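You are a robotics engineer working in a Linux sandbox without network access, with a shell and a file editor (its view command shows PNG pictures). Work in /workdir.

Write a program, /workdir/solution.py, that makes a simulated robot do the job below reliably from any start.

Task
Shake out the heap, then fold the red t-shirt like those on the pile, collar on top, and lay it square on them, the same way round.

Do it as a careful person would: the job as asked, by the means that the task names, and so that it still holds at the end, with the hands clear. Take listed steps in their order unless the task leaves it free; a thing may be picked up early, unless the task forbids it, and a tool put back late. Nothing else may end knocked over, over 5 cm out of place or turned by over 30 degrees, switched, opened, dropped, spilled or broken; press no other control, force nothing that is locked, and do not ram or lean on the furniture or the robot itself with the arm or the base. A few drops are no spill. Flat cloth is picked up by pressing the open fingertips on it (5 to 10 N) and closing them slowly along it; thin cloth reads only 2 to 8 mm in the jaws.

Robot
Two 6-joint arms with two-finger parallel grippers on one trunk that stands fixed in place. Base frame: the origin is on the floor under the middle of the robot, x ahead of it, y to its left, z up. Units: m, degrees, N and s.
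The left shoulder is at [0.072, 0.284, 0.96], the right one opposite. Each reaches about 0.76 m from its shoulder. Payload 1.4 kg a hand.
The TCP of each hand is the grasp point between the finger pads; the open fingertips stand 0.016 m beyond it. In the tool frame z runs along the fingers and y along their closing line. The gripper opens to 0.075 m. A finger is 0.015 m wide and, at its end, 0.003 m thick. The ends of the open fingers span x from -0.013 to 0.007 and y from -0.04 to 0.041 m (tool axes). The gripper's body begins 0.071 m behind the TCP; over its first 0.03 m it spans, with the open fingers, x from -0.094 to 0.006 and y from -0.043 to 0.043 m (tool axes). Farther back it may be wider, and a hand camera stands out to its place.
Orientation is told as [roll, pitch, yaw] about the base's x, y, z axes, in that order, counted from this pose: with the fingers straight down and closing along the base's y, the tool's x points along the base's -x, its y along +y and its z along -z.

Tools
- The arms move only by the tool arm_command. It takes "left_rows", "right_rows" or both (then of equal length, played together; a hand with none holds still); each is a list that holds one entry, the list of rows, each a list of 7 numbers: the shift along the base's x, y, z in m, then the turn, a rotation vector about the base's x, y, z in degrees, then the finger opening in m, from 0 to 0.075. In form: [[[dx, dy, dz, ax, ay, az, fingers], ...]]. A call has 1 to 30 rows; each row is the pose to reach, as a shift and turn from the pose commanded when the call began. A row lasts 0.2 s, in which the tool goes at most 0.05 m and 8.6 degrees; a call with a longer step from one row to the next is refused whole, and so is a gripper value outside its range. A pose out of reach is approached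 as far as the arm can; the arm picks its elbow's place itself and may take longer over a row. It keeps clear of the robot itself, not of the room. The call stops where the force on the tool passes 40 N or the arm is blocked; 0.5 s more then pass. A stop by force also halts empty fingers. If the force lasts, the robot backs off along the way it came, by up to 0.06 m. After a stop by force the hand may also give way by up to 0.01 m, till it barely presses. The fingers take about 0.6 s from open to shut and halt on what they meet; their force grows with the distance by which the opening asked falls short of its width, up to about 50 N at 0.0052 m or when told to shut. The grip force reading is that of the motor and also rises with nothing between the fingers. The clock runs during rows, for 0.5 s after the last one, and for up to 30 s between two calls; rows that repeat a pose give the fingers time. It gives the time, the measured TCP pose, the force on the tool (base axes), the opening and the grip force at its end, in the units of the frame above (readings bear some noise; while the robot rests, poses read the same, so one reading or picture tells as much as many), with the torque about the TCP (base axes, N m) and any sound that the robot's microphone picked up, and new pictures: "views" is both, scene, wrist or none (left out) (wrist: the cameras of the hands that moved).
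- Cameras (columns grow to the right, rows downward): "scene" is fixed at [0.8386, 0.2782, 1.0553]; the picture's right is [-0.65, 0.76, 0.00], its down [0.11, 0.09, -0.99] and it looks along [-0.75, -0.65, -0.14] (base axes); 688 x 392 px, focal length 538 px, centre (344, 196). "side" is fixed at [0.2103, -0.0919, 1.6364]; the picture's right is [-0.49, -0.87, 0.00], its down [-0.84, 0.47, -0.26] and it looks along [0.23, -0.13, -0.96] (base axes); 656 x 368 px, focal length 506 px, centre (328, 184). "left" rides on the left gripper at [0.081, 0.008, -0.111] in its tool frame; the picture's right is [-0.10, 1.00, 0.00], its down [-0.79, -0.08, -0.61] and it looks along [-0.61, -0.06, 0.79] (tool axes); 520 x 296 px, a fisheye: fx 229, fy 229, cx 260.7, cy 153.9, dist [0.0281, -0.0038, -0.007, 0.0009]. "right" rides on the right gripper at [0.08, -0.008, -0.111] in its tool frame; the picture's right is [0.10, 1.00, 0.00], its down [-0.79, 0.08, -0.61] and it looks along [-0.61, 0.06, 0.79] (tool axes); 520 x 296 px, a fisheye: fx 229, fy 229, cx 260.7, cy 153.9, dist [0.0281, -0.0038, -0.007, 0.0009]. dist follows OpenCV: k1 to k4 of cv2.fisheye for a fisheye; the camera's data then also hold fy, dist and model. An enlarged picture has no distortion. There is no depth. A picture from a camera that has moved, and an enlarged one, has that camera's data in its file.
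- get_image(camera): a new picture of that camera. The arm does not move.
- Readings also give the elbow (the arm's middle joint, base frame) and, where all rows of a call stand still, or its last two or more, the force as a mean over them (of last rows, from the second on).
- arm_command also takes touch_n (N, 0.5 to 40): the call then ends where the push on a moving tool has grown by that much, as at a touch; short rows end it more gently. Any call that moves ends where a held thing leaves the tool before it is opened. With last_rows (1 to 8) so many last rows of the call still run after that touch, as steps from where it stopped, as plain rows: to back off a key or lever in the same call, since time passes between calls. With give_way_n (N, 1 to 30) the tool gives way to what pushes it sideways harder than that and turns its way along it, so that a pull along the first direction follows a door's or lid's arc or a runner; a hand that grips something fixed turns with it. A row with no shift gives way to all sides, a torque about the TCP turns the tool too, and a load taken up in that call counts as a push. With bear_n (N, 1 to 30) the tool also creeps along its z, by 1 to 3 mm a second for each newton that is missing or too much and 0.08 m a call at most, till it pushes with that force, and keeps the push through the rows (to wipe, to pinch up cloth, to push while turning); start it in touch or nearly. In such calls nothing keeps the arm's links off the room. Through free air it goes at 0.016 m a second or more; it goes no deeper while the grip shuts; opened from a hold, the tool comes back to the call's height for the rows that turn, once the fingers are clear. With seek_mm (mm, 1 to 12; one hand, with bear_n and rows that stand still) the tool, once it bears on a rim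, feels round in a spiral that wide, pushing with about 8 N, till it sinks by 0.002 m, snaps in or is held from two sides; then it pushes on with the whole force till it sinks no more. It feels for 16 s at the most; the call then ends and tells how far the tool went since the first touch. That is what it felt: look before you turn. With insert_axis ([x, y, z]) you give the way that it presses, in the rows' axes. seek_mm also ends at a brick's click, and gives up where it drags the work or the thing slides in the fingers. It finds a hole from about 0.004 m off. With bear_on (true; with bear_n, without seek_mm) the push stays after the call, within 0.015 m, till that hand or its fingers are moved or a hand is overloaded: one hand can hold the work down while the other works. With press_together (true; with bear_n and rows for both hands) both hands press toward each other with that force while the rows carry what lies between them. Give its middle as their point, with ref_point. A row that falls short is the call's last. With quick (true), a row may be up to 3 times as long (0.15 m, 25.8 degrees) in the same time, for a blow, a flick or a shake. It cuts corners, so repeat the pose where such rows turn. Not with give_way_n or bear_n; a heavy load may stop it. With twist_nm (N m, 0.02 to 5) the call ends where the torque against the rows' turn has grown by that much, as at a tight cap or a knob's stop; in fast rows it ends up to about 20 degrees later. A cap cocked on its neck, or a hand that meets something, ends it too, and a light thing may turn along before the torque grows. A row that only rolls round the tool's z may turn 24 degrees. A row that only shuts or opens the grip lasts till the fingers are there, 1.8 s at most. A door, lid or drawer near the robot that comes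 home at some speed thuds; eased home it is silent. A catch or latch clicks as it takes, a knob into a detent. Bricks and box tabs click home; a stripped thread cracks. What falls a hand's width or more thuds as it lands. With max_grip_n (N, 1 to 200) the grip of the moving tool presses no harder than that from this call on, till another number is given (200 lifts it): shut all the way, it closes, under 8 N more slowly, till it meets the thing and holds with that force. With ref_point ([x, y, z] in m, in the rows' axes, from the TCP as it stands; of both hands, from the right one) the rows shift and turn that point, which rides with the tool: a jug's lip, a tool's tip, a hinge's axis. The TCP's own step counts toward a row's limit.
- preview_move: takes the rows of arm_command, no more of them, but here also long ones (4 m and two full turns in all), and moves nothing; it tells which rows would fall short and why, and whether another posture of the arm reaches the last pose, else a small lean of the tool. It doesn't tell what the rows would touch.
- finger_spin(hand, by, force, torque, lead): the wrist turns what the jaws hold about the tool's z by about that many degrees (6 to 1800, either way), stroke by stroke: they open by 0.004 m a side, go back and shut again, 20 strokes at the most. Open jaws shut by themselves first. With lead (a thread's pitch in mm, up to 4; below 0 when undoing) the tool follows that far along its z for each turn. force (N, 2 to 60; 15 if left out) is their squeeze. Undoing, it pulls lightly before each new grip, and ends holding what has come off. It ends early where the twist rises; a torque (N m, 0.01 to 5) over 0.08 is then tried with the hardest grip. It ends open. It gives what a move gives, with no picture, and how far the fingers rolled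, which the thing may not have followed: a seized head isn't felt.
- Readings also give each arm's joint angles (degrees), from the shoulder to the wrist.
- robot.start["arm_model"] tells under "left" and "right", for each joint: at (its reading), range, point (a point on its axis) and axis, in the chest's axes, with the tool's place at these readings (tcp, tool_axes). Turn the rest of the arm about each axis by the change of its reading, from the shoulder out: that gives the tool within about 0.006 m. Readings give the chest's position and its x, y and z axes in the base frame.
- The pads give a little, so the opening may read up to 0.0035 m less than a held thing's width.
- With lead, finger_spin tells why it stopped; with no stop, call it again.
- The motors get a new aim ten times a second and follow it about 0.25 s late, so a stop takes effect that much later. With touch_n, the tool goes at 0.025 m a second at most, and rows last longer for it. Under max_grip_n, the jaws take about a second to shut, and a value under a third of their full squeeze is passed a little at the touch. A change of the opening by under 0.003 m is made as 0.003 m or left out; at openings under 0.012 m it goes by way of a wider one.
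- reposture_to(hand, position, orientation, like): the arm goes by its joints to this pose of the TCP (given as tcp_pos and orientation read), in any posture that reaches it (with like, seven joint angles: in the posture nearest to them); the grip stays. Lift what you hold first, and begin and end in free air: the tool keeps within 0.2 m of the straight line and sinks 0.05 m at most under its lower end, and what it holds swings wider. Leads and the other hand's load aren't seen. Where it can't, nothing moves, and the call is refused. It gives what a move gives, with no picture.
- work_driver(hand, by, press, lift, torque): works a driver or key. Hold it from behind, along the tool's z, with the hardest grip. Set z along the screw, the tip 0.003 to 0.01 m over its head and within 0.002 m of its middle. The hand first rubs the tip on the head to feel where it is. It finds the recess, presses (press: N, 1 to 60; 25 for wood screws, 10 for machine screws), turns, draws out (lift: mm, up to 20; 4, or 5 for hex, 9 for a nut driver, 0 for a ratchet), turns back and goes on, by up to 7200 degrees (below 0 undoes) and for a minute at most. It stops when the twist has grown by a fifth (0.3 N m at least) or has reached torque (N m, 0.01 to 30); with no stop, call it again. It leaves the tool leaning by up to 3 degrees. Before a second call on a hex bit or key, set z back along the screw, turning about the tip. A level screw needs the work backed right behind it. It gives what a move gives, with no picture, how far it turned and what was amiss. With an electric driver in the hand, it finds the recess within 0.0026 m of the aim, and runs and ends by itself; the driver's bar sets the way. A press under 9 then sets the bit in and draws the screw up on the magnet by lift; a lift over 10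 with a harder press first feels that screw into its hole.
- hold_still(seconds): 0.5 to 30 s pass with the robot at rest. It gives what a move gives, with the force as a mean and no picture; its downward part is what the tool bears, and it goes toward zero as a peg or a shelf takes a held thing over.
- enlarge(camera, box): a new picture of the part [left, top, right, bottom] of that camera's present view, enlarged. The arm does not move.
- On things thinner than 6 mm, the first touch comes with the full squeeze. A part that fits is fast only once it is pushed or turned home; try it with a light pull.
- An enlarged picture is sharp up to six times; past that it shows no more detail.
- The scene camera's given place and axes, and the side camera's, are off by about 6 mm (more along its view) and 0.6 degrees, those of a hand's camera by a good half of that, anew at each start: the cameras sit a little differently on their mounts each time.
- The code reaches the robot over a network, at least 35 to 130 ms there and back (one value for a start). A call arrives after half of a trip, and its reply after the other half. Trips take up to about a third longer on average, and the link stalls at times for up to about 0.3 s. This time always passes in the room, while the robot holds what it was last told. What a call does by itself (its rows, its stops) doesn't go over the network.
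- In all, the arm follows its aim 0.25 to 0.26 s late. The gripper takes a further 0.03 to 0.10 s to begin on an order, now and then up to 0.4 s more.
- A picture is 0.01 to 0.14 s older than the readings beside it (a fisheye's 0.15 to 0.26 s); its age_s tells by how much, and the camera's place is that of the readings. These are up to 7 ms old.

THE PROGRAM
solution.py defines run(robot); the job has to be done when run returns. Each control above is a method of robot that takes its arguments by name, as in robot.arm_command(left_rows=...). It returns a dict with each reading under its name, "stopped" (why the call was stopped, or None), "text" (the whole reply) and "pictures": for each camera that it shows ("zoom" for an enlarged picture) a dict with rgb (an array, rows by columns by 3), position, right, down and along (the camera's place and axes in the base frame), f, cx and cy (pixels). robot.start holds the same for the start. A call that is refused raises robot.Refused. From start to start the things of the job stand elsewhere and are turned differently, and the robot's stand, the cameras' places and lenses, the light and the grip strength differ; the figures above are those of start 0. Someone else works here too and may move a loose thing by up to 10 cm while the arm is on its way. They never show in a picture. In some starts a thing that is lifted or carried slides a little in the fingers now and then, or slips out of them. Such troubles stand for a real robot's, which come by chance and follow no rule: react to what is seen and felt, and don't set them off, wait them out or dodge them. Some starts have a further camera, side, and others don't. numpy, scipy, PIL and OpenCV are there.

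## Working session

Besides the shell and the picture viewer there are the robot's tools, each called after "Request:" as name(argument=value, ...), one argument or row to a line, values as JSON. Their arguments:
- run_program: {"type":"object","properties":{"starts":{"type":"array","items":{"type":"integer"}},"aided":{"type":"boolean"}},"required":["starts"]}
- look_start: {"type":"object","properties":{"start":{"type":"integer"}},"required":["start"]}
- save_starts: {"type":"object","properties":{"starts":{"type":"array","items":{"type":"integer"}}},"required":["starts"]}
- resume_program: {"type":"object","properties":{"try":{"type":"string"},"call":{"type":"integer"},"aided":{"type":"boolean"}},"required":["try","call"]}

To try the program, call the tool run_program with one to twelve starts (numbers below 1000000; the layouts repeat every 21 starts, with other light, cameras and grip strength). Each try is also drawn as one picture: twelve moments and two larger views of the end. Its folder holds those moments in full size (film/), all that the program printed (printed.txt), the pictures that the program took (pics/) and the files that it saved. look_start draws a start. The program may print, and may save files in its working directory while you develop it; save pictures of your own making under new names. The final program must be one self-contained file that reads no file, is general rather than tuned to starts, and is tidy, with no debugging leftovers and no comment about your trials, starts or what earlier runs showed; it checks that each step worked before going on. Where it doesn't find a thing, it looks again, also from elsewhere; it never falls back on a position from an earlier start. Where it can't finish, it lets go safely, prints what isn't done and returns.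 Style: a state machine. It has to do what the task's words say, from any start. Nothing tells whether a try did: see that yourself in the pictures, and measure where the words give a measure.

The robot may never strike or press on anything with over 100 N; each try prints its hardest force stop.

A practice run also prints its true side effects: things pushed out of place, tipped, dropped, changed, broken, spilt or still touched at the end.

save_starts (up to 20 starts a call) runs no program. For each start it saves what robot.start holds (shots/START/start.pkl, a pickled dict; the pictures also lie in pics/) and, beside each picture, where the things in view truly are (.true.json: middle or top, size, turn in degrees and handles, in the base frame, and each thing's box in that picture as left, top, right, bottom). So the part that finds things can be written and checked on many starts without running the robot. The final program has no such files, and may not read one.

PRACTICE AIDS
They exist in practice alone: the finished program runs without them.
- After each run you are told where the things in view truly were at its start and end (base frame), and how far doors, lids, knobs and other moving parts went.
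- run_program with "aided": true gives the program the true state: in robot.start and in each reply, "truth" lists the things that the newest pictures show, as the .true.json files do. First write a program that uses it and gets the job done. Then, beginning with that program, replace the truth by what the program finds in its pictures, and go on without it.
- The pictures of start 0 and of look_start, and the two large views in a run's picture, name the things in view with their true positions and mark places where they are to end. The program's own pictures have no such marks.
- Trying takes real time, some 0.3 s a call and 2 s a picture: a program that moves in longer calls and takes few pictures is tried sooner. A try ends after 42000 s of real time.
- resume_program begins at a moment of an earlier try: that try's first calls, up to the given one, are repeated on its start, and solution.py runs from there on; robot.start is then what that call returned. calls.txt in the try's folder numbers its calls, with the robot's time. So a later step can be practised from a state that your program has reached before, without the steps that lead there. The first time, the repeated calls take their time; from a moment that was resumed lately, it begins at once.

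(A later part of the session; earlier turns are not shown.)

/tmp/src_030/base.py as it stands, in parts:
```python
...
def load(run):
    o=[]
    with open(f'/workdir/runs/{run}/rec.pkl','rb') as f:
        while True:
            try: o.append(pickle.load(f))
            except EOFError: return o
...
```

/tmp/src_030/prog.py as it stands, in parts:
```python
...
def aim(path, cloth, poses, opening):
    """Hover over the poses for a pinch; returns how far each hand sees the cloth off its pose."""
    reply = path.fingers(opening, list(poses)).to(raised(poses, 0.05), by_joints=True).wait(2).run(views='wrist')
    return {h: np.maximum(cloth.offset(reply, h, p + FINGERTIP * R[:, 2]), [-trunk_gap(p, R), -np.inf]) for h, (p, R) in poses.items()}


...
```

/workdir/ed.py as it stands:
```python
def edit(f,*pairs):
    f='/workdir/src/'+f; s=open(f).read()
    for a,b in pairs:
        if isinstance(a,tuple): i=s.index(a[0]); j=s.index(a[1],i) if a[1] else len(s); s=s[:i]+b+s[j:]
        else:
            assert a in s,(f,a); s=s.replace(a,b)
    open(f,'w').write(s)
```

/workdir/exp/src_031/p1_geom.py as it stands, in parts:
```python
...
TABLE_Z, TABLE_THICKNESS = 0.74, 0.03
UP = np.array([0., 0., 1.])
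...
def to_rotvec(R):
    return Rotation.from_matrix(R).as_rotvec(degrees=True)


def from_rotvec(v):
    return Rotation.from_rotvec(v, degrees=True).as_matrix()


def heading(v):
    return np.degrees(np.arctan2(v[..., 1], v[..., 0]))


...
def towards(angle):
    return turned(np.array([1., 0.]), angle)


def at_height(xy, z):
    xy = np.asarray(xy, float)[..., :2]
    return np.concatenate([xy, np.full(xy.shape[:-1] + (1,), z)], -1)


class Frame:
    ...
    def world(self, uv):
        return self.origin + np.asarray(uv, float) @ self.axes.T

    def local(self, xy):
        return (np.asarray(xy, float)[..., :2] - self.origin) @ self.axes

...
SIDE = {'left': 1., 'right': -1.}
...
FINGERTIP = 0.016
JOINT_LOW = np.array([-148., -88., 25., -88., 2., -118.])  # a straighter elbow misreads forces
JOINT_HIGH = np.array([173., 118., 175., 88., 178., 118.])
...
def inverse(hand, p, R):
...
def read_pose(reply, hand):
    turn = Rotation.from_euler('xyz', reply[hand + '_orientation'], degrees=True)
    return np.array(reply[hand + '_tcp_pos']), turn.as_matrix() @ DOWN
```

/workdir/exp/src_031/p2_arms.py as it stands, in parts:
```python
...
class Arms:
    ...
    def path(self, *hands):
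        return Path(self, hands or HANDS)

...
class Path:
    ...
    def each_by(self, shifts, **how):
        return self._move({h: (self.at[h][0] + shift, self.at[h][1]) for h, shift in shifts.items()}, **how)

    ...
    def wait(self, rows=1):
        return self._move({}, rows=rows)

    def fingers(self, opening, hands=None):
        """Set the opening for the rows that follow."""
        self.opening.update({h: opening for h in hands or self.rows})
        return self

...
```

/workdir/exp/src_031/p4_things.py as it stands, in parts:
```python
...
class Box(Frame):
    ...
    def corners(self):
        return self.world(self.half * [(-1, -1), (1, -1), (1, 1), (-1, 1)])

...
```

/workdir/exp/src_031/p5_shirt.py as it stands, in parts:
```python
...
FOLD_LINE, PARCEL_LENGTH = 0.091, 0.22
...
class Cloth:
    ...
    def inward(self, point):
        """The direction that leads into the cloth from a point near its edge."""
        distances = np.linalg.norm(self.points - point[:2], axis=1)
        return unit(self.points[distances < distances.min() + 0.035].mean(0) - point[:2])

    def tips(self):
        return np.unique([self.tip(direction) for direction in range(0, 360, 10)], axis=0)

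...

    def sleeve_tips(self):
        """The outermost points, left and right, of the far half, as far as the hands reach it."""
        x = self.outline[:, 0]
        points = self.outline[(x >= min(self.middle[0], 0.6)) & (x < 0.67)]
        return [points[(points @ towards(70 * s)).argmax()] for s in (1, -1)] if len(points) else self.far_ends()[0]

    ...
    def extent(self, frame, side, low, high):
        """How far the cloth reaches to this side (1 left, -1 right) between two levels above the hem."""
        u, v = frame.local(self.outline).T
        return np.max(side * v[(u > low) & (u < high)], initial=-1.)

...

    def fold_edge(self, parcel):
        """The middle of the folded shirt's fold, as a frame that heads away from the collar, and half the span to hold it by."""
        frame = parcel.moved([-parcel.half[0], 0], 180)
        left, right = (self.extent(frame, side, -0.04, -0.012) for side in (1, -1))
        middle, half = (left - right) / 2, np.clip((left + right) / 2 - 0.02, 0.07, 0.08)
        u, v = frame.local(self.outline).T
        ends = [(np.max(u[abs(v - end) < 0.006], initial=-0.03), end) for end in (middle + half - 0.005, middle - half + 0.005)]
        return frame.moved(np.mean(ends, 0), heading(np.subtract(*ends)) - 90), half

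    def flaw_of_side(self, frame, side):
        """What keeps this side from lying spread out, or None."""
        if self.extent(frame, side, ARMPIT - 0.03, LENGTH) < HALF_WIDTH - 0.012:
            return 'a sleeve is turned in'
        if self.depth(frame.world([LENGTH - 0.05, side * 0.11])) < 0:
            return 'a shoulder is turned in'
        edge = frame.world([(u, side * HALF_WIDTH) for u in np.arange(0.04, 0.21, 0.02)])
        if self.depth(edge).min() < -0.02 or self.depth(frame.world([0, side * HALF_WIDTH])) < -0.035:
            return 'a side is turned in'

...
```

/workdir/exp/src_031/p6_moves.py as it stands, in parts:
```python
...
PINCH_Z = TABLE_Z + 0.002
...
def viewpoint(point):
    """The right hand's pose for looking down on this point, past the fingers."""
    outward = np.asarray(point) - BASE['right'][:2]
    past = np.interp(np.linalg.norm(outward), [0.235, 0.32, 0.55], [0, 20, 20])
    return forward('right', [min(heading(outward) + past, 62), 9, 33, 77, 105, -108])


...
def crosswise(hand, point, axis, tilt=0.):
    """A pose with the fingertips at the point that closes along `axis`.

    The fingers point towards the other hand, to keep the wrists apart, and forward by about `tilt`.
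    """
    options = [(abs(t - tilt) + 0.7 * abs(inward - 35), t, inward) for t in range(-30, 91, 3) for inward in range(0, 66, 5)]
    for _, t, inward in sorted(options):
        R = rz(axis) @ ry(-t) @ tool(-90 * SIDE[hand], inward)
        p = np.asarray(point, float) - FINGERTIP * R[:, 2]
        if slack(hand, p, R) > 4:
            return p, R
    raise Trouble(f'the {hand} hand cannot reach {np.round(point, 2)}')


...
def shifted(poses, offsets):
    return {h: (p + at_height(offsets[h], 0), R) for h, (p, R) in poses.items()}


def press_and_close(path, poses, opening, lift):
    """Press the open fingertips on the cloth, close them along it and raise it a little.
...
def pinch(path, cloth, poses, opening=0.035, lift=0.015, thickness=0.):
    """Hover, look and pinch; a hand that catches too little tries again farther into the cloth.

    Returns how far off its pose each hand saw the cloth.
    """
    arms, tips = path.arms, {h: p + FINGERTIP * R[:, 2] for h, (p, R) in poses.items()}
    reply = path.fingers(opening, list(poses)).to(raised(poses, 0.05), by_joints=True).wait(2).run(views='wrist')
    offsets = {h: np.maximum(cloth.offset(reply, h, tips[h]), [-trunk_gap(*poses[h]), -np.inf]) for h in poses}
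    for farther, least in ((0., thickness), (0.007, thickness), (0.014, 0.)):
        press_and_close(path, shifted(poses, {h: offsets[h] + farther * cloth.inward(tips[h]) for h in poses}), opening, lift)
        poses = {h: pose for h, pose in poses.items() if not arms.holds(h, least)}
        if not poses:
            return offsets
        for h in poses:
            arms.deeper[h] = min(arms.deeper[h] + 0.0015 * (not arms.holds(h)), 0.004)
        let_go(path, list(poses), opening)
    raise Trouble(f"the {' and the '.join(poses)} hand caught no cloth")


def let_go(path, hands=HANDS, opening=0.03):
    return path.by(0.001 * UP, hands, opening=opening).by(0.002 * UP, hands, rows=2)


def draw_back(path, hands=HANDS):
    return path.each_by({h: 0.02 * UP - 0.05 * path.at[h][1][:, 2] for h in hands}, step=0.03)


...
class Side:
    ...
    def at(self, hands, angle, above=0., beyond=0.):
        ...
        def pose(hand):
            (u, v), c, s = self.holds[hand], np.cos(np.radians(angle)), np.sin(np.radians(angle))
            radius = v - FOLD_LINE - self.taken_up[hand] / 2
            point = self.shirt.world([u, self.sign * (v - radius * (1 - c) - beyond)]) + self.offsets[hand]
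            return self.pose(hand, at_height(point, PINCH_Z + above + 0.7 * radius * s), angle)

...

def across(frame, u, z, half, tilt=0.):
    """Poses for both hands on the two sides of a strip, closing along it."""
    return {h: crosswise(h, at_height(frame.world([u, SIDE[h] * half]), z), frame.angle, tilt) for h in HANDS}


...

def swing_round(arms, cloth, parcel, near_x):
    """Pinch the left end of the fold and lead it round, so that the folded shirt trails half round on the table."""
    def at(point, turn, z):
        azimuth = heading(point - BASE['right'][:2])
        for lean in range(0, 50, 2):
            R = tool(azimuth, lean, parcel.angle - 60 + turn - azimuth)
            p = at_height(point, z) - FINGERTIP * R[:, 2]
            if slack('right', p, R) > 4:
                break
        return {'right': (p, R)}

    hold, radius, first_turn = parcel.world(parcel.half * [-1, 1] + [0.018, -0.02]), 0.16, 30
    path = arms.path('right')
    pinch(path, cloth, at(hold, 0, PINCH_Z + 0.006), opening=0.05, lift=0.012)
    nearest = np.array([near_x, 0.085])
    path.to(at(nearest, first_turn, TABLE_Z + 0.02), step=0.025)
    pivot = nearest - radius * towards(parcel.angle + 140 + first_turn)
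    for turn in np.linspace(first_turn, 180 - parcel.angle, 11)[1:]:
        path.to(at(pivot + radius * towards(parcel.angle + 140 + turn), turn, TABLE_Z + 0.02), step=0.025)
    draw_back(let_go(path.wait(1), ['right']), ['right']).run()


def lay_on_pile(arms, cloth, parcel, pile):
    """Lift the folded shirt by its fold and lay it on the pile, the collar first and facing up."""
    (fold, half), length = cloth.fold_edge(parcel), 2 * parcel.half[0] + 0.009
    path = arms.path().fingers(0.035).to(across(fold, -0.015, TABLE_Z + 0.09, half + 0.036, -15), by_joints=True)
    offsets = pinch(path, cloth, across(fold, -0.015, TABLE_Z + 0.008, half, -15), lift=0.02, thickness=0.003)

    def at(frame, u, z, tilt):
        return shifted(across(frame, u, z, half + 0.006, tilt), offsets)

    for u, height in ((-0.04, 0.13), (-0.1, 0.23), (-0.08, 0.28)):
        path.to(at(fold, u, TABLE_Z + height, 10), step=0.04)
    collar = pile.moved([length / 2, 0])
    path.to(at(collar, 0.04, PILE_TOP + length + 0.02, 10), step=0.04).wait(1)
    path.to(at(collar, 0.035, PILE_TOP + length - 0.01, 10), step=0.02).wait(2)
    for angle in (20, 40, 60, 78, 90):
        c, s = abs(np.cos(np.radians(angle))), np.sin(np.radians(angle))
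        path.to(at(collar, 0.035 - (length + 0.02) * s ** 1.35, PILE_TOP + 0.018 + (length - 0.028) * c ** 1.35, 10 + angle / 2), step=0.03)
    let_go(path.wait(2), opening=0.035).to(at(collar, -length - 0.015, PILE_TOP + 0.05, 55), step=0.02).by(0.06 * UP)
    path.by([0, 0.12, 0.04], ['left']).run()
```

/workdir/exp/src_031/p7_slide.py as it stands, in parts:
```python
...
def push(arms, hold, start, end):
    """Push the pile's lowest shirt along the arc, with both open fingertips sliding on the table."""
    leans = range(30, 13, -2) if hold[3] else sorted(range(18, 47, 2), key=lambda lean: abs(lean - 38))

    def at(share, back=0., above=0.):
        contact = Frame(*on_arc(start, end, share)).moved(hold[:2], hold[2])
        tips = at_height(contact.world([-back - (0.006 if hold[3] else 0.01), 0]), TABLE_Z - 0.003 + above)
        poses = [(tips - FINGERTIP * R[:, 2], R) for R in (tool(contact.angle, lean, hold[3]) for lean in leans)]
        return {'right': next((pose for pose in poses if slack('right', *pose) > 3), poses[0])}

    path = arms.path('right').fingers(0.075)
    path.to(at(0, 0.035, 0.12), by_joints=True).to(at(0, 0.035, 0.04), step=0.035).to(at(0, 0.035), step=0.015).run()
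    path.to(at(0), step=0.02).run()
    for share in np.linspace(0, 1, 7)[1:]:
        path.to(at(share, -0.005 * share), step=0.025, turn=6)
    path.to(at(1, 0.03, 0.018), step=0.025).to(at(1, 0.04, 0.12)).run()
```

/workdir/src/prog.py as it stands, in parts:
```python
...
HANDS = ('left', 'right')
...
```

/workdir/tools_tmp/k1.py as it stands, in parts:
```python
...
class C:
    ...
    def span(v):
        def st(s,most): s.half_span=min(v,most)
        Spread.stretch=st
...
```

```bash
cd /workdir; cat > /tmp/s2.py <<'E'
import sys,glob; sys.path.insert(0,'/workdir')
from tops import *
for run in ('029','030','031'):
  for f in sorted(glob.glob(f'/workdir/runs/{run}_start*/rec.pkl')):
    R=f.split('/')[-2]
    try: L=load(R)
    except Exception as e: print(R,e); continue
    lo=[]
    for i,(n,name,kw,r) in enumerate(L):
        if name!='arm_command': continue
        st=r['stopped'] or ''
        if 'force' in st:
            h='left' if 'left' in st else 'right'
            if h=='right' and r['right_gripper_width']>.07: continue
            print(R,n,st[11:30],'q',np.round(L[i-1][3][h+'_joint angles']),'->',np.round(r[h+'_joint angles']),r[h+'_tcp_pos'])
        else:
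            for h in HANDS:
                if h+'_rows' in kw and r[h+'_joint angles'][3]<38: lo.append((h[0],round(r[h+'_joint angles'][3]),round(r[h+'_tcp_pos'][2],2)))
    print(R,'   low elbows',' '.join(f'{a}{b}' for a,b,c in lo))
E
python3 /tmp/s2.py | cut -c1-220
```

```text
029_start63 67 row 3 (left hand):  q [20. 73.  0. 27. 68. 90.  0.] -> [22. 74.  0. 30. 68. 90.  2.] [0.5373, 0.1111, 0.7852]
029_start63 68 row 7 (left hand):  q [22. 74.  0. 30. 68. 90.  2.] -> [22. 65.  0. 31. 67. 90.  2.] [0.5604, 0.1015, 0.8631]
029_start63 69 row 7 (left hand):  q [22. 65.  0. 31. 67. 90.  2.] -> [22. 58.  0. 27. 69. 90.  2.] [0.5679, 0.0981, 0.9469]
029_start63    low elbows r33 r33 r30 r30 l37 l27 l30 l29 r32 l28 l26 l28 l21 r35 l28 l28 r33 r32 r30 l29 r31 l32 l31 r35 l30 r34 r33 l33 r31 l37 r36 r34 r32 l27 l26
029_start64    low elbows r33 r33 r32 r31 l38 r34 r34 r31 r30 r27 r28 l26 r33 l31 l35 l33 r30 r36 r36 r34 r32 r33 r35 r34 r32
029_start66    low elbows r34 r34 r33 r34 l30 l34 l32 r36 r33 r36 r35 r28 l35 r34 l34 r30 r31 r34 r36 r37 r36 r29 r30 r34 r31 r35 r31 r33 l30 r26 l28 r28 r34 r34 r35 r34 r34 r30
029_start67    low elbows r34 r34 r34 r33 r33 l36 r32 r30 r28 r34 r33 l31 r33 l32 r33 l26 r32 l28 r30 r26 r32 r30 r34 r36 r36 r27 r27 r28 l29 l33 l31 r33 l26 l32 l30 r27 r34 r32 r34 r34 r33 r35 r32 r31 r32 r31 r33 r34 r3
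029_start70    low elbows r33 r33 r34 r33 l31 l36 l31 r35 r33 l30 r29 l29 r33 l26 r27 r34 r30 r37 r34 r34 r34 r33 r28 r28 r28 l35 l37 l37 r34 l36 l38 l36 r34 r33 r32 r34 r34 r33 r35 r34 r32
029_start71    low elbows r33 r33 r33 r33 l34 l28 l29 r33 r34 r34 r34 r30 l34 l37 l38 r33 l38 l36 r32 r33 r36 r33 r34 r34 r34 r33 r33 r34 r31 r29 r26 r34 r34 r32 r33 r33 r33
029_start73    low elbows r32 r32 r32 r30 r31 l34 l37 r27 l35 r29 r34 r31 r31 r28 r37 r37 l34 r31 l29 l31 l29 r36 r38 r35 r33 r32 r38 r37 r28 r37 r35 r32 r33 r32 r32 r34 l33 r33 l31 r27 r35 r33 r33 r36 r32 r28 r30 r33 r3
029_start75 64 row 3 (right hand): q [ 8. 61.  0. 27. 70. 92.  8.] -> [11. 61.  0. 28. 72. 93.  1.] [0.5813, -0.2076, 0.9072]
029_start75    low elbows r32 r32 r30 r31 l25 r35 r30 r33 l34 r35 r33 l37 r30 r34 r32 r27 r26 r29 l32 l37 l35 r32 l29 r33 r27 r33 r38 l32 l33 l29 r36 r34 r32 r34 r33 r31 r35
029_start76    low elbows r34 r34 r31 r32 l32 l26 l31 r34 r36 l32 r25 l36 r32 l30 r26 l37 r31 r29 r28 r32 r35 l25 r26 l37 r33 l35 r28 r34 l29 r34 l30 l28 r34 r35 r35 r31 r36 r34 l30 l36 l33 r35 r32 r30 r34 r33 r34 r32 r3
029_start77    low elbows r33 r33 r35 r34 r34 l25 l30 l28 r32 r33 r33 r30 r26 l33 l27 r33 r37 r29 r25 l28 l31 r31 r32 r26 r26 l31 l29 r35 r30 r28 r31 l33 l36 l35 r34 r26 r34 r32
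029_start79    low elbows r34 r34 r34 r33 l31 l35 l34 r34 r34 l28 r32 l32 l26 r32 r36 r37 r32 r35 r35 l37 r33 l24 r32 r33 r34 r28 r30 r33 r31 r34 r35 r32 r34 l29 r32 l28 r32 r29 r29 r36 r33 r34 r33 r35 r32 r34
029_start81    low elbows r32 r32 r31 r35 r32 r33 l31 r28 l34 r28 l31 r27 r34 r34 l32 r26 l37 r33 l35 r33 l29 r33 r29 r31 r28 r32 l29 r29 l38 r36 l36 r33 r35 l32 r30 r36 l36 r34 r34 l33 r28 r36 l37 r36 r34 l29 r29 l31 r2
030_start101    low elbows r35 r34 r32 r30 l30 l36 l34 r31 r34 l30 r23 l32 r35 l28 r31 l32 r32 r36 r37 r34 r33 r33 r34 r31 r32 r31 l19 l34 l34 r32 l29 l36 l31 r33 r33 r31 r37 r36 r32 r32 r34 r33 r31 l27 r32 l29 r30 l29 r
030_start102    low elbows l36 l37 l36 l34 l36 l37 l36 l36
030_start103    low elbows r34 r33 r33 r33 l37 l35 l34 r31 r34 r37 r38 r36 r32 r31 r35 r34 r33 r34 r34 r34 r31 r31 r31 r33 r33 r32 r29 r25 r29 r34 r30 r35 r31 r34 l37 r31 l37 l35 r31 r31
030_start104    low elbows r30 r30 r31 r31 r28 r30 r29 r37 l35 r35 r33 r31 r30 r30 r29 r27 r28 r30 r36 r35 r26 r30 r34 r32 r27 r27 r32 r33 r31 r33 r31 r28 r30 r28 r30 r28 l37 r30 l37 r35 l35 r32 l26 r29 r30 l34 r27 l35 r
030_start86    low elbows r26 r28 r26 r24 l33 l29 l29 r28 r30 r30 r28 r28 r28 l34 l30 l27 r28 l26 l34 l33 r21 r27 r28 r32 r31 l27 l29 l29 r26 r27 r29 r27 r25 r30 r28 r29 r30 r29 r28 r25 r31 r25 r32 r28 r23 r28 l29 r31 r3
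030_start89    low elbows r29 r28 r37 r31 r28 l38 r30 l37 r29 l36 l37 l29 r30 r27 r28 r29 r38 l38 r36 r28 r26 r28 r29 r30 l38 r33 r38 l38 r37 r28 r33 r38 r36 r30 r28 r34 r28 r30 r31 r37 r35 r30 l38 r28 r30 r28
030_start90    low elbows r36 r34 r35 r36 r33 r33 r28 r36 r30 r35 r33 r35 r32 r35 r34 r35 l36 r31 r34 r30 r36 r27 r36 r33 r35 r33 r38 r36 r34 l36 r26 r33 r30 r34 r30 r37 r33 r34 r35 r37
030_start93    low elbows r36 r33 r29 r29 r33 r33 r31 r23 r32 r28 r36 l36 r30 r36 r35 r33 r31 r33 r35 r30 r34 r35 r30 r30 r32 r34 r33 l36 r27 r37 l35 r35 r33 r23 r23 r33 r28 r18 r31 r29 r30 r29 r18 r24
030_start94    low elbows r33 r35 r36 r34 r34 r36 r36 r36 r37 r35 r36 r38 l38 r33 l34 l37 l35 r37 r35 r33 r37 r36 r38 r37 l37 l36 l35 l30 r33 r37 l37 r37 l36 r38 l34 r38 l25 r25 r36 r37 r33 r34 r24 r36 l38 l36 r34 r36 l3
030_start95    low elbows r34 r33 r32 r32 r31 r34 r29 r36 r32 r30 r32 r28 r33 r30 r36 r35 r32 r28 r32 r29 r34 r31 r36 r33 r32 r37 r30 r33 r28 r36 r31 r32 r31 r30 r34 r31
030_start98 70 row 7 (left hand):  q [14. 72.  0. 29. 52. 96. 13.] -> [14. 78.  0. 30. 45. 96. 13.] [0.6428, 0.1625, 0.7582]
030_start98 98 row 1 (left hand):  q [ 9. 74.  0. 29. 50. 91.  2.] -> [ 9. 76.  0. 31. 51. 91.  2.] [0.6319, 0.2054, 0.7743]
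030_start98 100 row 2 (left hand):  q [ 9. 64.  0. 23. 66. 91.  2.] -> [ 9. 66.  0. 30. 70. 91.  2.] [0.5825, 0.2179, 0.8601]
030_start98 101 row 7 (left hand):  q [ 9. 66.  0. 30. 70. 91.  2.] -> [ 9. 57.  0. 28. 72. 91.  2.] [0.5882, 0.2165, 0.9435]
030_start98 102 row 2 (left hand):  q [ 9. 57.  0. 28. 72. 91.  2.] -> [ 9. 59.  0. 30. 71. 91.  2.] [0.5841, 0.217, 0.9226]
030_start98 104 row 1 (left hand):  q [ 9. 48.  0. 26. 73. 91.  2.] -> [ 9. 50.  0. 26. 71. 91.  2.] [0.5898, 0.2158, 1.0237]
030_start98    low elbows r32 r34 r34 r36 r35 l29 l28 l28 l35 r32 l34 l20 r21 l32 l32 l37 r30 l37 l31 r25 l28 l28 l30 r34 l37 l21 r24 l30 l30 l34 r32 l28 l24 l30 r35 r35 r32 r32 r37 r34 l29 l35 r31 r30 r36 r32 l29 l31 l2
030_start99    low elbows r32 r30 r30 r30 l31 r30 r27 r26 r30 r35 r31 l29 r29 r29 r34 r30 r29 r30 r29 r30 r29 r28 r28 r26 r30 r31 r29 r26 r27 l24 r33 l27 r37 l30 r33 r29 r29 r29 r26 r29 r29 r30
031_start105 36 row 7 (left hand):  q [11. 71.  0. 28. 54. 93.  8.] -> [12. 77.  0. 29. 53. 94.  9.] [0.6238, 0.185, 0.7706]
031_start105 38 row 3 (left hand):  q [12. 64.  0. 26. 64. 94. 10.] -> [12. 64.  0. 30. 67. 94.  9.] [0.5928, 0.1951, 0.8808]
031_start105 39 row 7 (left hand):  q [12. 64.  0. 30. 67. 94.  9.] -> [12. 56.  0. 28. 71. 94. 10.] [0.5872, 0.1939, 0.9512]
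031_start105 159 row 5 (left hand):  q [17. 71.  0. 29. 71. 91. 16.] -> [16. 74.  0. 34. 68. 91. 16.] [0.5394, 0.1487, 0.7703]
031_start105 160 row 7 (left hand):  q [16. 74.  0. 34. 68. 91. 16.] -> [16. 69.  0. 32. 68. 91. 16.] [0.5622, 0.1422, 0.8231]
031_start105 161 row 7 (left hand):  q [16. 69.  0. 32. 68. 91. 16.] -> [16. 62.  0. 27. 69. 91. 16.] [0.5811, 0.1388, 0.9052]
031_start105 162 row 7 (left hand):  q [16. 62.  0. 27. 69. 91. 16.] -> [16. 53.  0. 27. 72. 91. 16.] [0.5755, 0.1387, 0.991]
031_start105    low elbows r36 r32 r36 r34 l22 l27 l26 r33 r32 r30 r31 r24 l28 l26 l26 r30 r28 r33 r31 l33 l33 l32 l31 r32 r30 r34 r29 r33 r32 l37 l33 l34 r29 l32 l33 l32 r34 r36 r33 r32 r30 r32 r28 r25 r29 r30 r29 r28 l
031_start106    low elbows r27 r28 r28 r27 l36 l38 r28 r30 r30 r29 r37 r36 l26 l38 r28 l26 l29 l28 r28 r30 r30 r29 r29 r29 r30 r32 r31 r32 r26 l25 r29 l25 r30 l28 r30 l34 r30 l33 r30 r30 r30 l29 r28 r29 l28 l27 l28 l29 l
031_start108    low elbows r36 r37 r36 r37 r38 r38 r37 r38 r33 r37 r36 r36 r37 r34 r38 r36 r36 r37 r37
031_start109    low elbows r26 r28 r28 r27 r29 l36 r32 r25 l38 r27 r29 r29 r32 r28 r28 l37 l37 r27 r28 r27 r27 r28 r30 l37 r28 r27 l35 r27 r28 r30 r30 r27 r25 r29 r26 r28 r28 l30 l31 l29 r33 r32 r31 r23 r29 r31 r29 r27 r
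031_start110    low elbows r32 r31 r32 r32 r31 l31 l33 l31 r32 r33 r33 r37 l36 r32 r33 r32 r30 r34 r33 l35 r32 l36 r28 r35 r34 r34 r31 r28 r33 r30 r32 r33 r32 r34 r33 r31 l30 r30 r29 l38 r30 r30 r30 r30 r30 l34 r28 r30 l
031_start111    low elbows r36 r36 r34 r35 r36 r36 r28 r28 r30 r35 r36 r36 r35 r36 r36 r28 r30 r28 r36 r32 r38 r33 r36 r37 r33 r35 r36 r33 r37
031_start112    low elbows r32 r29 r27 r27 l30 l31 l27 r31 r28 r31 r30 r29 l29 l27 l26 l30 l31 r25 r25 r26 r28 r28 r28 l27 l27 l29 r28 l31 l28 l28 r26 r31 r32 r27 r28 l27 r28 l25 r32 l27 r29 r29 l28 l30 l28 r26 l26 l27 l
031_start115    low elbows r35 r35 r35 r35 r36 r36 r37 r34 r36 r35 r37 r35 r34 r35 r35 l38 r35 r32 r37 r37 r36 r33 r36 r34 r36 r35 l37 r29 l36 r32 l35 r31 l36 r31 l37 r31 r31 l37 r31 l36 r28 r34 r35 l32 l34 l31 l34 r32 r
031_start116    low elbows r32 r32 r36 r32 r31 r29 r29 r29 r27 r31 r32 r31 r32 r31 r32 r30 r32 r30 r33 r32 r33 r36 r34 r24 r24 r24 r37 r34 r35 r22 r27 r24 r34 r29 r37 r35 r33
031_start119 73 row 10 (left hand): q [ 17.  78.   0.  29.  58.  57. -78.] -> [ 16.  78.   0.  30.  59.  54. -78.] [0.5907, 0.0787, 0.7607]
031_start119 80 row 8 (left hand):  q [ 18.  78.   0.  30.  58.  58. -73.] -> [ 18.  78.   0.  31.  58.  56. -73.] [0.591, 0.0729, 0.7647]
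031_start119 81 row 7 (left hand):  q [ 18.  78.   0.  31.  58.  56. -73.] -> [ 15.  70.   0.  30.  70.  57. -76.] [0.5798, 0.1031, 0.8359]
031_start119    low elbows r34 r33 r33 r34 r33 l29 l28 l29 r33 r33 r34 r25 r28 r28 l31 l29 l29 r33 l27 l27 l29 r31 r34 r33 r33 r31 r33 r34 r33 r32 r32 l31 r34 l29 l29 r26 r34 l29 r32 l29 l29 l30 l29 r28 r34 l32 r37 l32 l
031_start121    low elbows r34 r30 r30 r28 r33 r30 r28 r29 r26 l35 l36 l37 r32 r31 r30 r31 r38 l34 r35 r31 r31 r31 r30 r32 r27 l35 r31 l36 r34 r31 r30 r27 r35 r34 r36 r34 r31 r32 r38 r32 r30 r32 r30 l30 r33 l32 l32 r37 r
031_start125    low elbows r31 r31 r32 r32 r29 r30 r28 r29 r29 r31 r32 r31 r30 r37 r30 r31 r30 r27 r31 r30 r30 r32 r38 r34 r30 r32 r29 r27 r31 r32 r30 r31 r26 r26 r34 r33 r35 r37 r35
```

```bash
cd /workdir; cat > /tmp/s3.py <<'E'
import sys,glob; sys.path.insert(0,'/workdir')
from tops import *
np.set_printoptions(precision=1,suppress=True,linewidth=200)
for run in ('031',):
  for f in sorted(glob.glob(f'/workdir/runs/{run}_start*/rec.pkl')):
    R=f.split('/')[-2]; L=load(R); aim={h:read_pose(L[0][3],h) for h in HANDS}; out={h:[] for h in HANDS}; dq={h:[] for h in HANDS}; rot={h:[] for h in HANDS}
    for n,name,kw,r in L[1:]:
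        if name!='arm_command': continue
        if r['stopped'] or 'out of reach' in r['text']: break
        for h in HANDS:
            if h+'_rows' in kw:
                row=np.array(kw[h+'_rows'][0][-1]); aim[h]=(aim[h][0]+row[:3],from_rotvec(row[3:6])@aim[h][1])
                p,Rm=read_pose(r,h)
                if p[2]>.8:
                    out[h].append(p-aim[h][0]); rot[h].append(to_rotvec(Rm@aim[h][1].T))
                    q=inverse(h,p,Rm)
                    if q is not None and q[2]<45: dq[h].append(np.delete(r[h+'_joint angles'],2)[2]-q[2])
    print(R[-3:],*[f"| {h[0]} lag {np.median(out[h],0)*1000} sd {np.std(out[h],0)*1000} rot {np.median(rot[h],0)} dq {np.median(dq[h]):.1f}" for h in HANDS], L[0][3]['left_orientation'],L[0][3]['right_orientation'])
E
python3 /tmp/s3.py | cut -c1-260
```

```text
105 | l lag [ 1.5 -2.9 -3.6] sd [3.1 5.4 5.5] rot [ 0.1  0.4 -0.2] dq 0.2 | r lag [ 0.1  2.3 -3.4] sd [2.8 4.6 5.3] rot [0.2 0.6 0. ] dq -0.0 [-1.9, -1.9, -0.1] [0.1, -0.2, 0.5]
106 | l lag [ 2.  -0.4 -1. ] sd [2.1 3.5 5.7] rot [ 0.1  0.1 -0.1] dq -0.0 | r lag [ 0.2  0.5 -3.7] sd [2.  3.  5.2] rot [0.1 0.4 0. ] dq -0.0 [-0.6, 0.1, -0.1] [0.4, -0.3, 0.6]
108 | l lag [ 1.5  0.2 -0.5] sd [1.7 4.8 4.6] rot [ 0.2  0.2 -0.1] dq 0.1 | r lag [ 0.4  0.5 -2.5] sd [1.9 4.  5. ] rot [0.  0.2 0.1] dq 0.0 [-0.1, -0.3, -0.1] [-0.1, 0.1, 0.5]
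109 | l lag [ 1.  -0.8 -2.5] sd [2.  5.3 5. ] rot [-0.2  0.2 -0.2] dq -0.0 | r lag [ 0.2  0.9 -2.2] sd [2.2 4.4 4.8] rot [0.1 0.4 0.2] dq 0.1 [-0.5, 0.1, -0.2] [0.2, -0.3, 0.5]
110 | l lag [ 1.3 -0.6 -2.2] sd [1.9 5.  5.9] rot [-0.   0.2 -0.2] dq -0.1 | r lag [ 1.   0.1 -2.3] sd [1.7 3.8 4.8] rot [0.1 0.3 0. ] dq 0.0 [-0.5, 0.0, -0.3] [0.2, -0.3, -0.3]
111 | l lag [ 0.6 -1.  -2.6] sd [2.2 5.1 4.9] rot [-0.   0.4 -0.2] dq -0.0 | r lag [ 0.9  2.  -3.1] sd [1.8 4.9 4.7] rot [0.1 0.4 0.3] dq -0.0 [-0.5, 0.1, -0.2] [0.3, 0.0, 0.4]
112 | l lag [ 1.2 -1.2 -2.8] sd [1.9 6.2 4.5] rot [-0.2  0.4 -0.3] dq 0.2 | r lag [ 0.9  0.8 -2.9] sd [1.7 5.8 4.5] rot [0.2 0.4 0.2] dq 0.1 [-0.5, 0.0, -0.2] [0.3, -0.3, 0.5]
115 | l lag [ 0.4 -0.4 -2.3] sd [1.9 4.9 5.9] rot [ 0.1  0.2 -0.1] dq 0.1 | r lag [-0.1  0.2 -2.2] sd [1.9 4.  5. ] rot [-0.   0.4  0. ] dq 0.0 [0.3, 0.0, 0.0] [0.4, -0.1, 0.5]
116 | l lag [ 1. -1. -2.] sd [2.1 5.  4.7] rot [-0.1  0.3 -0.3] dq 0.0 | r lag [ 1.   1.5 -2.3] sd [2.1 4.8 4.5] rot [0.2 0.4 0.2] dq 0.0 [-0.1, -0.1, -0.1] [0.1, -0.3, -0.2]
119 | l lag [ 1.2 -1.6 -2.5] sd [2.4 5.6 5.2] rot [ 0.1  0.4 -0.2] dq -0.1 | r lag [ 0.7  0.5 -2.4] sd [1.6 4.1 4.8] rot [0.  0.3 0.2] dq 0.0 [-0.9, -0.1, -0.1] [0.4, -0.1, 0.5]
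121 | l lag [ 1.3 -0.9 -2.1] sd [2.  4.3 4.8] rot [-0.1  0.3 -0.3] dq 0.1 | r lag [ 0.5  0.7 -1.9] sd [2.  4.2 4.6] rot [0.2 0.3 0.2] dq 0.0 [-0.4, 0.1, -0.5] [-0.3, -0.1, 0.4]
125 | l lag [ 1.2 -0.7 -2.4] sd [2.2 4.9 4.8] rot [-0.1  0.2 -0.2] dq 0.0 | r lag [ 1.   1.  -1.7] sd [2.4 4.3 5.4] rot [0.2 0.3 0.1] dq -0.0 [0.3, 0.7, -0.5] [0.3, -0.4, 0.6]
```

```bash
cd /workdir; cat > /tmp/ed32a.py <<'E'
import sys; sys.path.insert(0,'/workdir')
from ed import edit
edit('p1_geom.py',("JOINT_LOW = np.array([-148., -88., 25.,","JOINT_LOW = np.array([-148., -88., 30.,"))
edit('p5_shirt.py',
(("    def fold_edge(self, parcel):","    def flaw_of_side"),'''    def span(self, frame, low, high):
        """The middle of the cloth between two levels, and half the span to hold it by."""
        left, right = (self.extent(frame, side, low, high) for side in (1, -1))
        return (left - right) / 2, np.clip((left + right) / 2 - 0.02, 0.064, 0.08)

    def fold_edge(self, parcel):
        """The middle of the folded shirt's fold, as a frame that heads away from the collar, and half the span to hold it by."""
        frame = parcel.moved([-parcel.half[0], 0], 180)
        middle, half = self.span(frame, -0.04, -0.012)
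        u, v = frame.local(self.outline).T
        ends = [(np.max(u[abs(v - end) < 0.006], initial=-0.03), end) for end in (middle + half, middle - half)]
        return frame.moved(np.mean(ends, 0), heading(np.subtract(*ends)) - 90), half

'''),
("""    def sleeve_tips(self):
        \"\"\"The outermost points, left and right, of the far half, as far as the hands reach it.\"\"\"""",
"""    def sleeve_tips(self):
        \"\"\"The outermost points, left and right, of the far half, as far as the hands reach it.\"\"\""""),
("towards(70 * s)","towards(60 * s)"),
)
edit('p6_moves.py',
("9, 33, 77, 105, -108]","7, 37, 75, 105, -108]"),
("abs(t - tilt) + 0.7 * abs(inward - 35)","abs(t - tilt) + 0.7 * abs(inward - 35)"),
("a hand that catches too little tries again farther into the cloth.","a hand that catches too little tries again wider and farther into the cloth."),
(("    for farther, least in ((0., thickness)","        poses = {h: pose for"),'''    for wider, least in ((0., thickness), (0.01, thickness), (0.02, 0.)):
        moved = shifted(poses, {h: offsets[h] + 0.6 * wider * cloth.inward(tips[h]) for h in poses})
        press_and_close(path, moved, opening + wider, lift)
'''),
("            radius = v - FOLD_LINE - self.taken_up[hand] / 2\n","            radius = max(v - FOLD_LINE - self.taken_up[hand] / 2, (v - 0.055) / 2)\n"),
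(("def across(frame","def swing_round"),'''def across(frame, u, z, half, tilt=0., toe=0.):
    """Poses for both hands on the two sides of a strip, closing along it or, by the angle `toe`, towards its corners."""
    return {h: crosswise(h, at_height(frame.world([u, SIDE[h] * half]), z), frame.angle + SIDE[h] * toe, tilt) for h in HANDS}


def fold_hem_to_collar(arms, cloth, strip, table_edge):
    """Draw the strip nearer by its hem, then turn the hem over to the collar."""
    start = max(0.013, table_edge + 0.025 - strip.origin[0])
    end, (middle, half) = 0.365 - start, cloth.span(strip, start - 0.005, start + 0.03)
    hem = strip.moved([0, middle])
    path = arms.path().fingers(0.045).to(across(hem, start, PINCH_Z + 0.08, half + 0.04), by_joints=True)
    offsets = pinch(path, cloth, across(hem, start, PINCH_Z, half), 0.045, thickness=0.0015)
    strip = strip.moved([min(0.225 - strip.origin[0], 0), 0])

    def at(u, z, tilt=0.):
        return shifted(across(strip, u, z, half, tilt), offsets)

    path.to(at(start, 0.765), step=0.03)
    for share, z, tilt in ((0.08, 0.83, 0), (0.25, 0.89, -10), (0.5, 0.915, -20), (0.78, 0.87, -30), (0.93, 0.81, -30), (1, 0.78, -30)):
        path.to(at(start + share * (end - start), z, tilt), step=0.04)
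    let_go(path).to(at(end + 0.025, 0.795, -30)).by(0.06 * UP)
    path.each_by({h: np.array([-0.08, SIDE[h] * 0.08, 0.03]) for h in HANDS}).run()


'''),
(("    for turn in np.linspace(first_turn, 180","def lay_on_pile"),'''    for turn in np.linspace(first_turn, 190 - parcel.angle, 11)[1:]:
        point = pivot + radius * towards(parcel.angle + 140 + turn)
        path.to(at(point, turn, TABLE_Z + 0.02), step=0.025)
    path.to(at(point + 0.025 * towards(-70), 175 - parcel.angle, TABLE_Z + 0.02), step=0.015)
    draw_back(let_go(path.wait(1), ['right']), ['right']).run()


'''),
('''so that the folded shirt trails half round on the table."""''','''so that the folded shirt trails half round; then pull the fold straight."""'''),
(("    path = arms.path().fingers(0.035).to(across(fold","    def at(frame, u, z, tilt)"),'''    path = arms.path().fingers(0.055).to(across(fold, -0.016, TABLE_Z + 0.09, half + 0.036, -6, 30), by_joints=True)
    offsets = pinch(path, cloth, across(fold, -0.016, PINCH_Z + 0.006, half, -6, 30), 0.055, lift=0.02, thickness=0.005)

'''),
("    def at(frame, u, z, tilt):\n        return shifted(across(frame, u, z, half + 0.006, tilt), offsets)\n\n    for u, height in ((-0.04, 0.13), (-0.1, 0.23), (-0.08, 0.28)):\n        path.to(at(fold, u, TABLE_Z + height, 10), step=0.04)",
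 "    def at(frame, u, z, tilt, toe=0.):\n        return shifted(across(frame, u, z, half + 0.006, tilt, toe), offsets)\n\n    for u, height, toe in ((-0.04, 0.13, 20), (-0.1, 0.23, 5), (-0.08, 0.28, 0)):\n        path.to(at(fold, u, TABLE_Z + height, 10, toe), step=0.04)"),
)
edit('p7_slide.py',
("with both open fingertips sliding on the table.\"\"\"","with both open fingertips just over the table, which they feel for first.\"\"\""),
(("    path.to(at(0), step=0.02).run()","\x00"),'''    above = np.clip(arms.lag('right')[2] + 0.002, 0.006, 0.013)
    path.to(at(0, 0.035, above)).to(at(0, 0, above), step=0.02).run()
    for share in np.linspace(0, 1, 7)[1:]:
        path.to(at(share, -0.005 * share, above), step=0.025, turn=6)
    path.to(at(1, 0.03, 0.018), step=0.025).to(at(1, 0.04, 0.12)).run()
'''))
E
cat ed.py; cat /tmp/k1.py | head -70
```

```text
def edit(f,*pairs):
    f='/workdir/src/'+f; s=open(f).read()
    for a,b in pairs:
        if isinstance(a,tuple): i=s.index(a[0]); j=s.index(a[1],i) if a[1] else len(s); s=s[:i]+b+s[j:]
        else:
            assert a in s,(f,a); s=s.replace(a,b)
    open(f,'w').write(s)
import sys; sys.path.insert(0,'/workdir/src'); sys.path.insert(0,'/workdir')
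from fake import *
f=Fake('016_start13:0'); J=Job(f); A=J.arms
Y0,A0=-.01,3
class C:
    offset=lambda *a:np.zeros(2)
    sleeve_hold=lambda s,F,side:np.array([min(.32,.69-F.origin[0]),s.v]); v=.21
    hem_corner=lambda *a:np.array([0,.16])
    far_ends=lambda s:[]
    inward=lambda s,t:np.array([1.,0])*0
    fold_edge=lambda s,P:(P.moved([-P.half[0],0],180),.07)
    tip=lambda s,d,near:np.array(near)
C=C()
only=[a for a in sys.argv[1:] if '=' not in a]
for a in sys.argv[1:]:
    if '=' in a: exec(a)
def test(name,fn,pt=MIDDLE):
    if only and not any(o in name for o in only): return
    A.path().to({'left':ASIDE['left'],'right':viewpoint(pt)},by_joints=True,opening=0.).run()
    f.bad=[]; f.close=[]; f.n=0; t=f.r['t']
    try: fn(); A.path().to({'left':ASIDE['left'],'right':viewpoint(pt)},by_joints=True,opening=0.).run(); e=''
    except Exception as x: e=repr(x)
    print(name,'t %.0f'%(f.r['t']-t),e,'bad',len(f.bad),[(b[:3],b[3].round(2),None if b[4] is None else b[4].round()) for b in f.bad[:2]],f.close)
if __name__=='__main__':
  for e in(.2,.25,.3,.35,.4):
    J.eyes.corner=np.array([e,.35]); hx=J.hem_x; print('hem_x',hx)
    S=J.shirt=Frame(hx,0,0); T=lambda *p:[np.array(q) for q in p]
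    def span(v):
        def st(s,most): s.half_span=min(v,most)
        Spread.stretch=st
    span(.148)
    test(' fling',lambda:J.shake_by_hem(C,T((hx+.01,.15),(hx+.01,-.15))))
    for C.v in(.17,.215): test(' page',lambda:J.turn_over(C))
    test(' draw',lambda:J.take_hem(C,T((.385,.15),(.385,-.15))).draw_to(hx))
    span(.22)
    test(' heap',lambda:J.shake_by_ends(C,T((e+.06,-.19),(e+.135,-.35))))
    test(' sleeves',lambda:J.shake_by_ends(C,T((min(hx+.33,.66),.22),(min(hx+.33,.66),-.22))))
    span(.27); test(' diag',lambda:J.shake_by_ends(C,T((hx+.3,.22),(hx+.03,-.15))))
    for C.v in(.17,.215):
      for h in HANDS: test(' fold '+h,lambda:Side(A,C,Frame(hx,Y0,A0),h).fold())
    test(' half',lambda:fold_hem_to_collar(A,C,S,.085,e))
    test(' swing',lambda:swing_round(A,C,Box(.54,-.02,-4,[.102,.087]),max(.29,hx-.045)))
    P=Box(max(.42,hx+.055),-.24,2,[.102,.087])
    test(' lay',lambda:lay_on_pile(A,C,Box(max(.29,hx-.045)+.2,-.02,-177,[.107,.087]),P))
    C.tip=lambda d:P.world([-.1,.08]); J.shirt_at=P.origin; test(' off',lambda:J.move_to_middle(C,PILE_HEIGHT))
```

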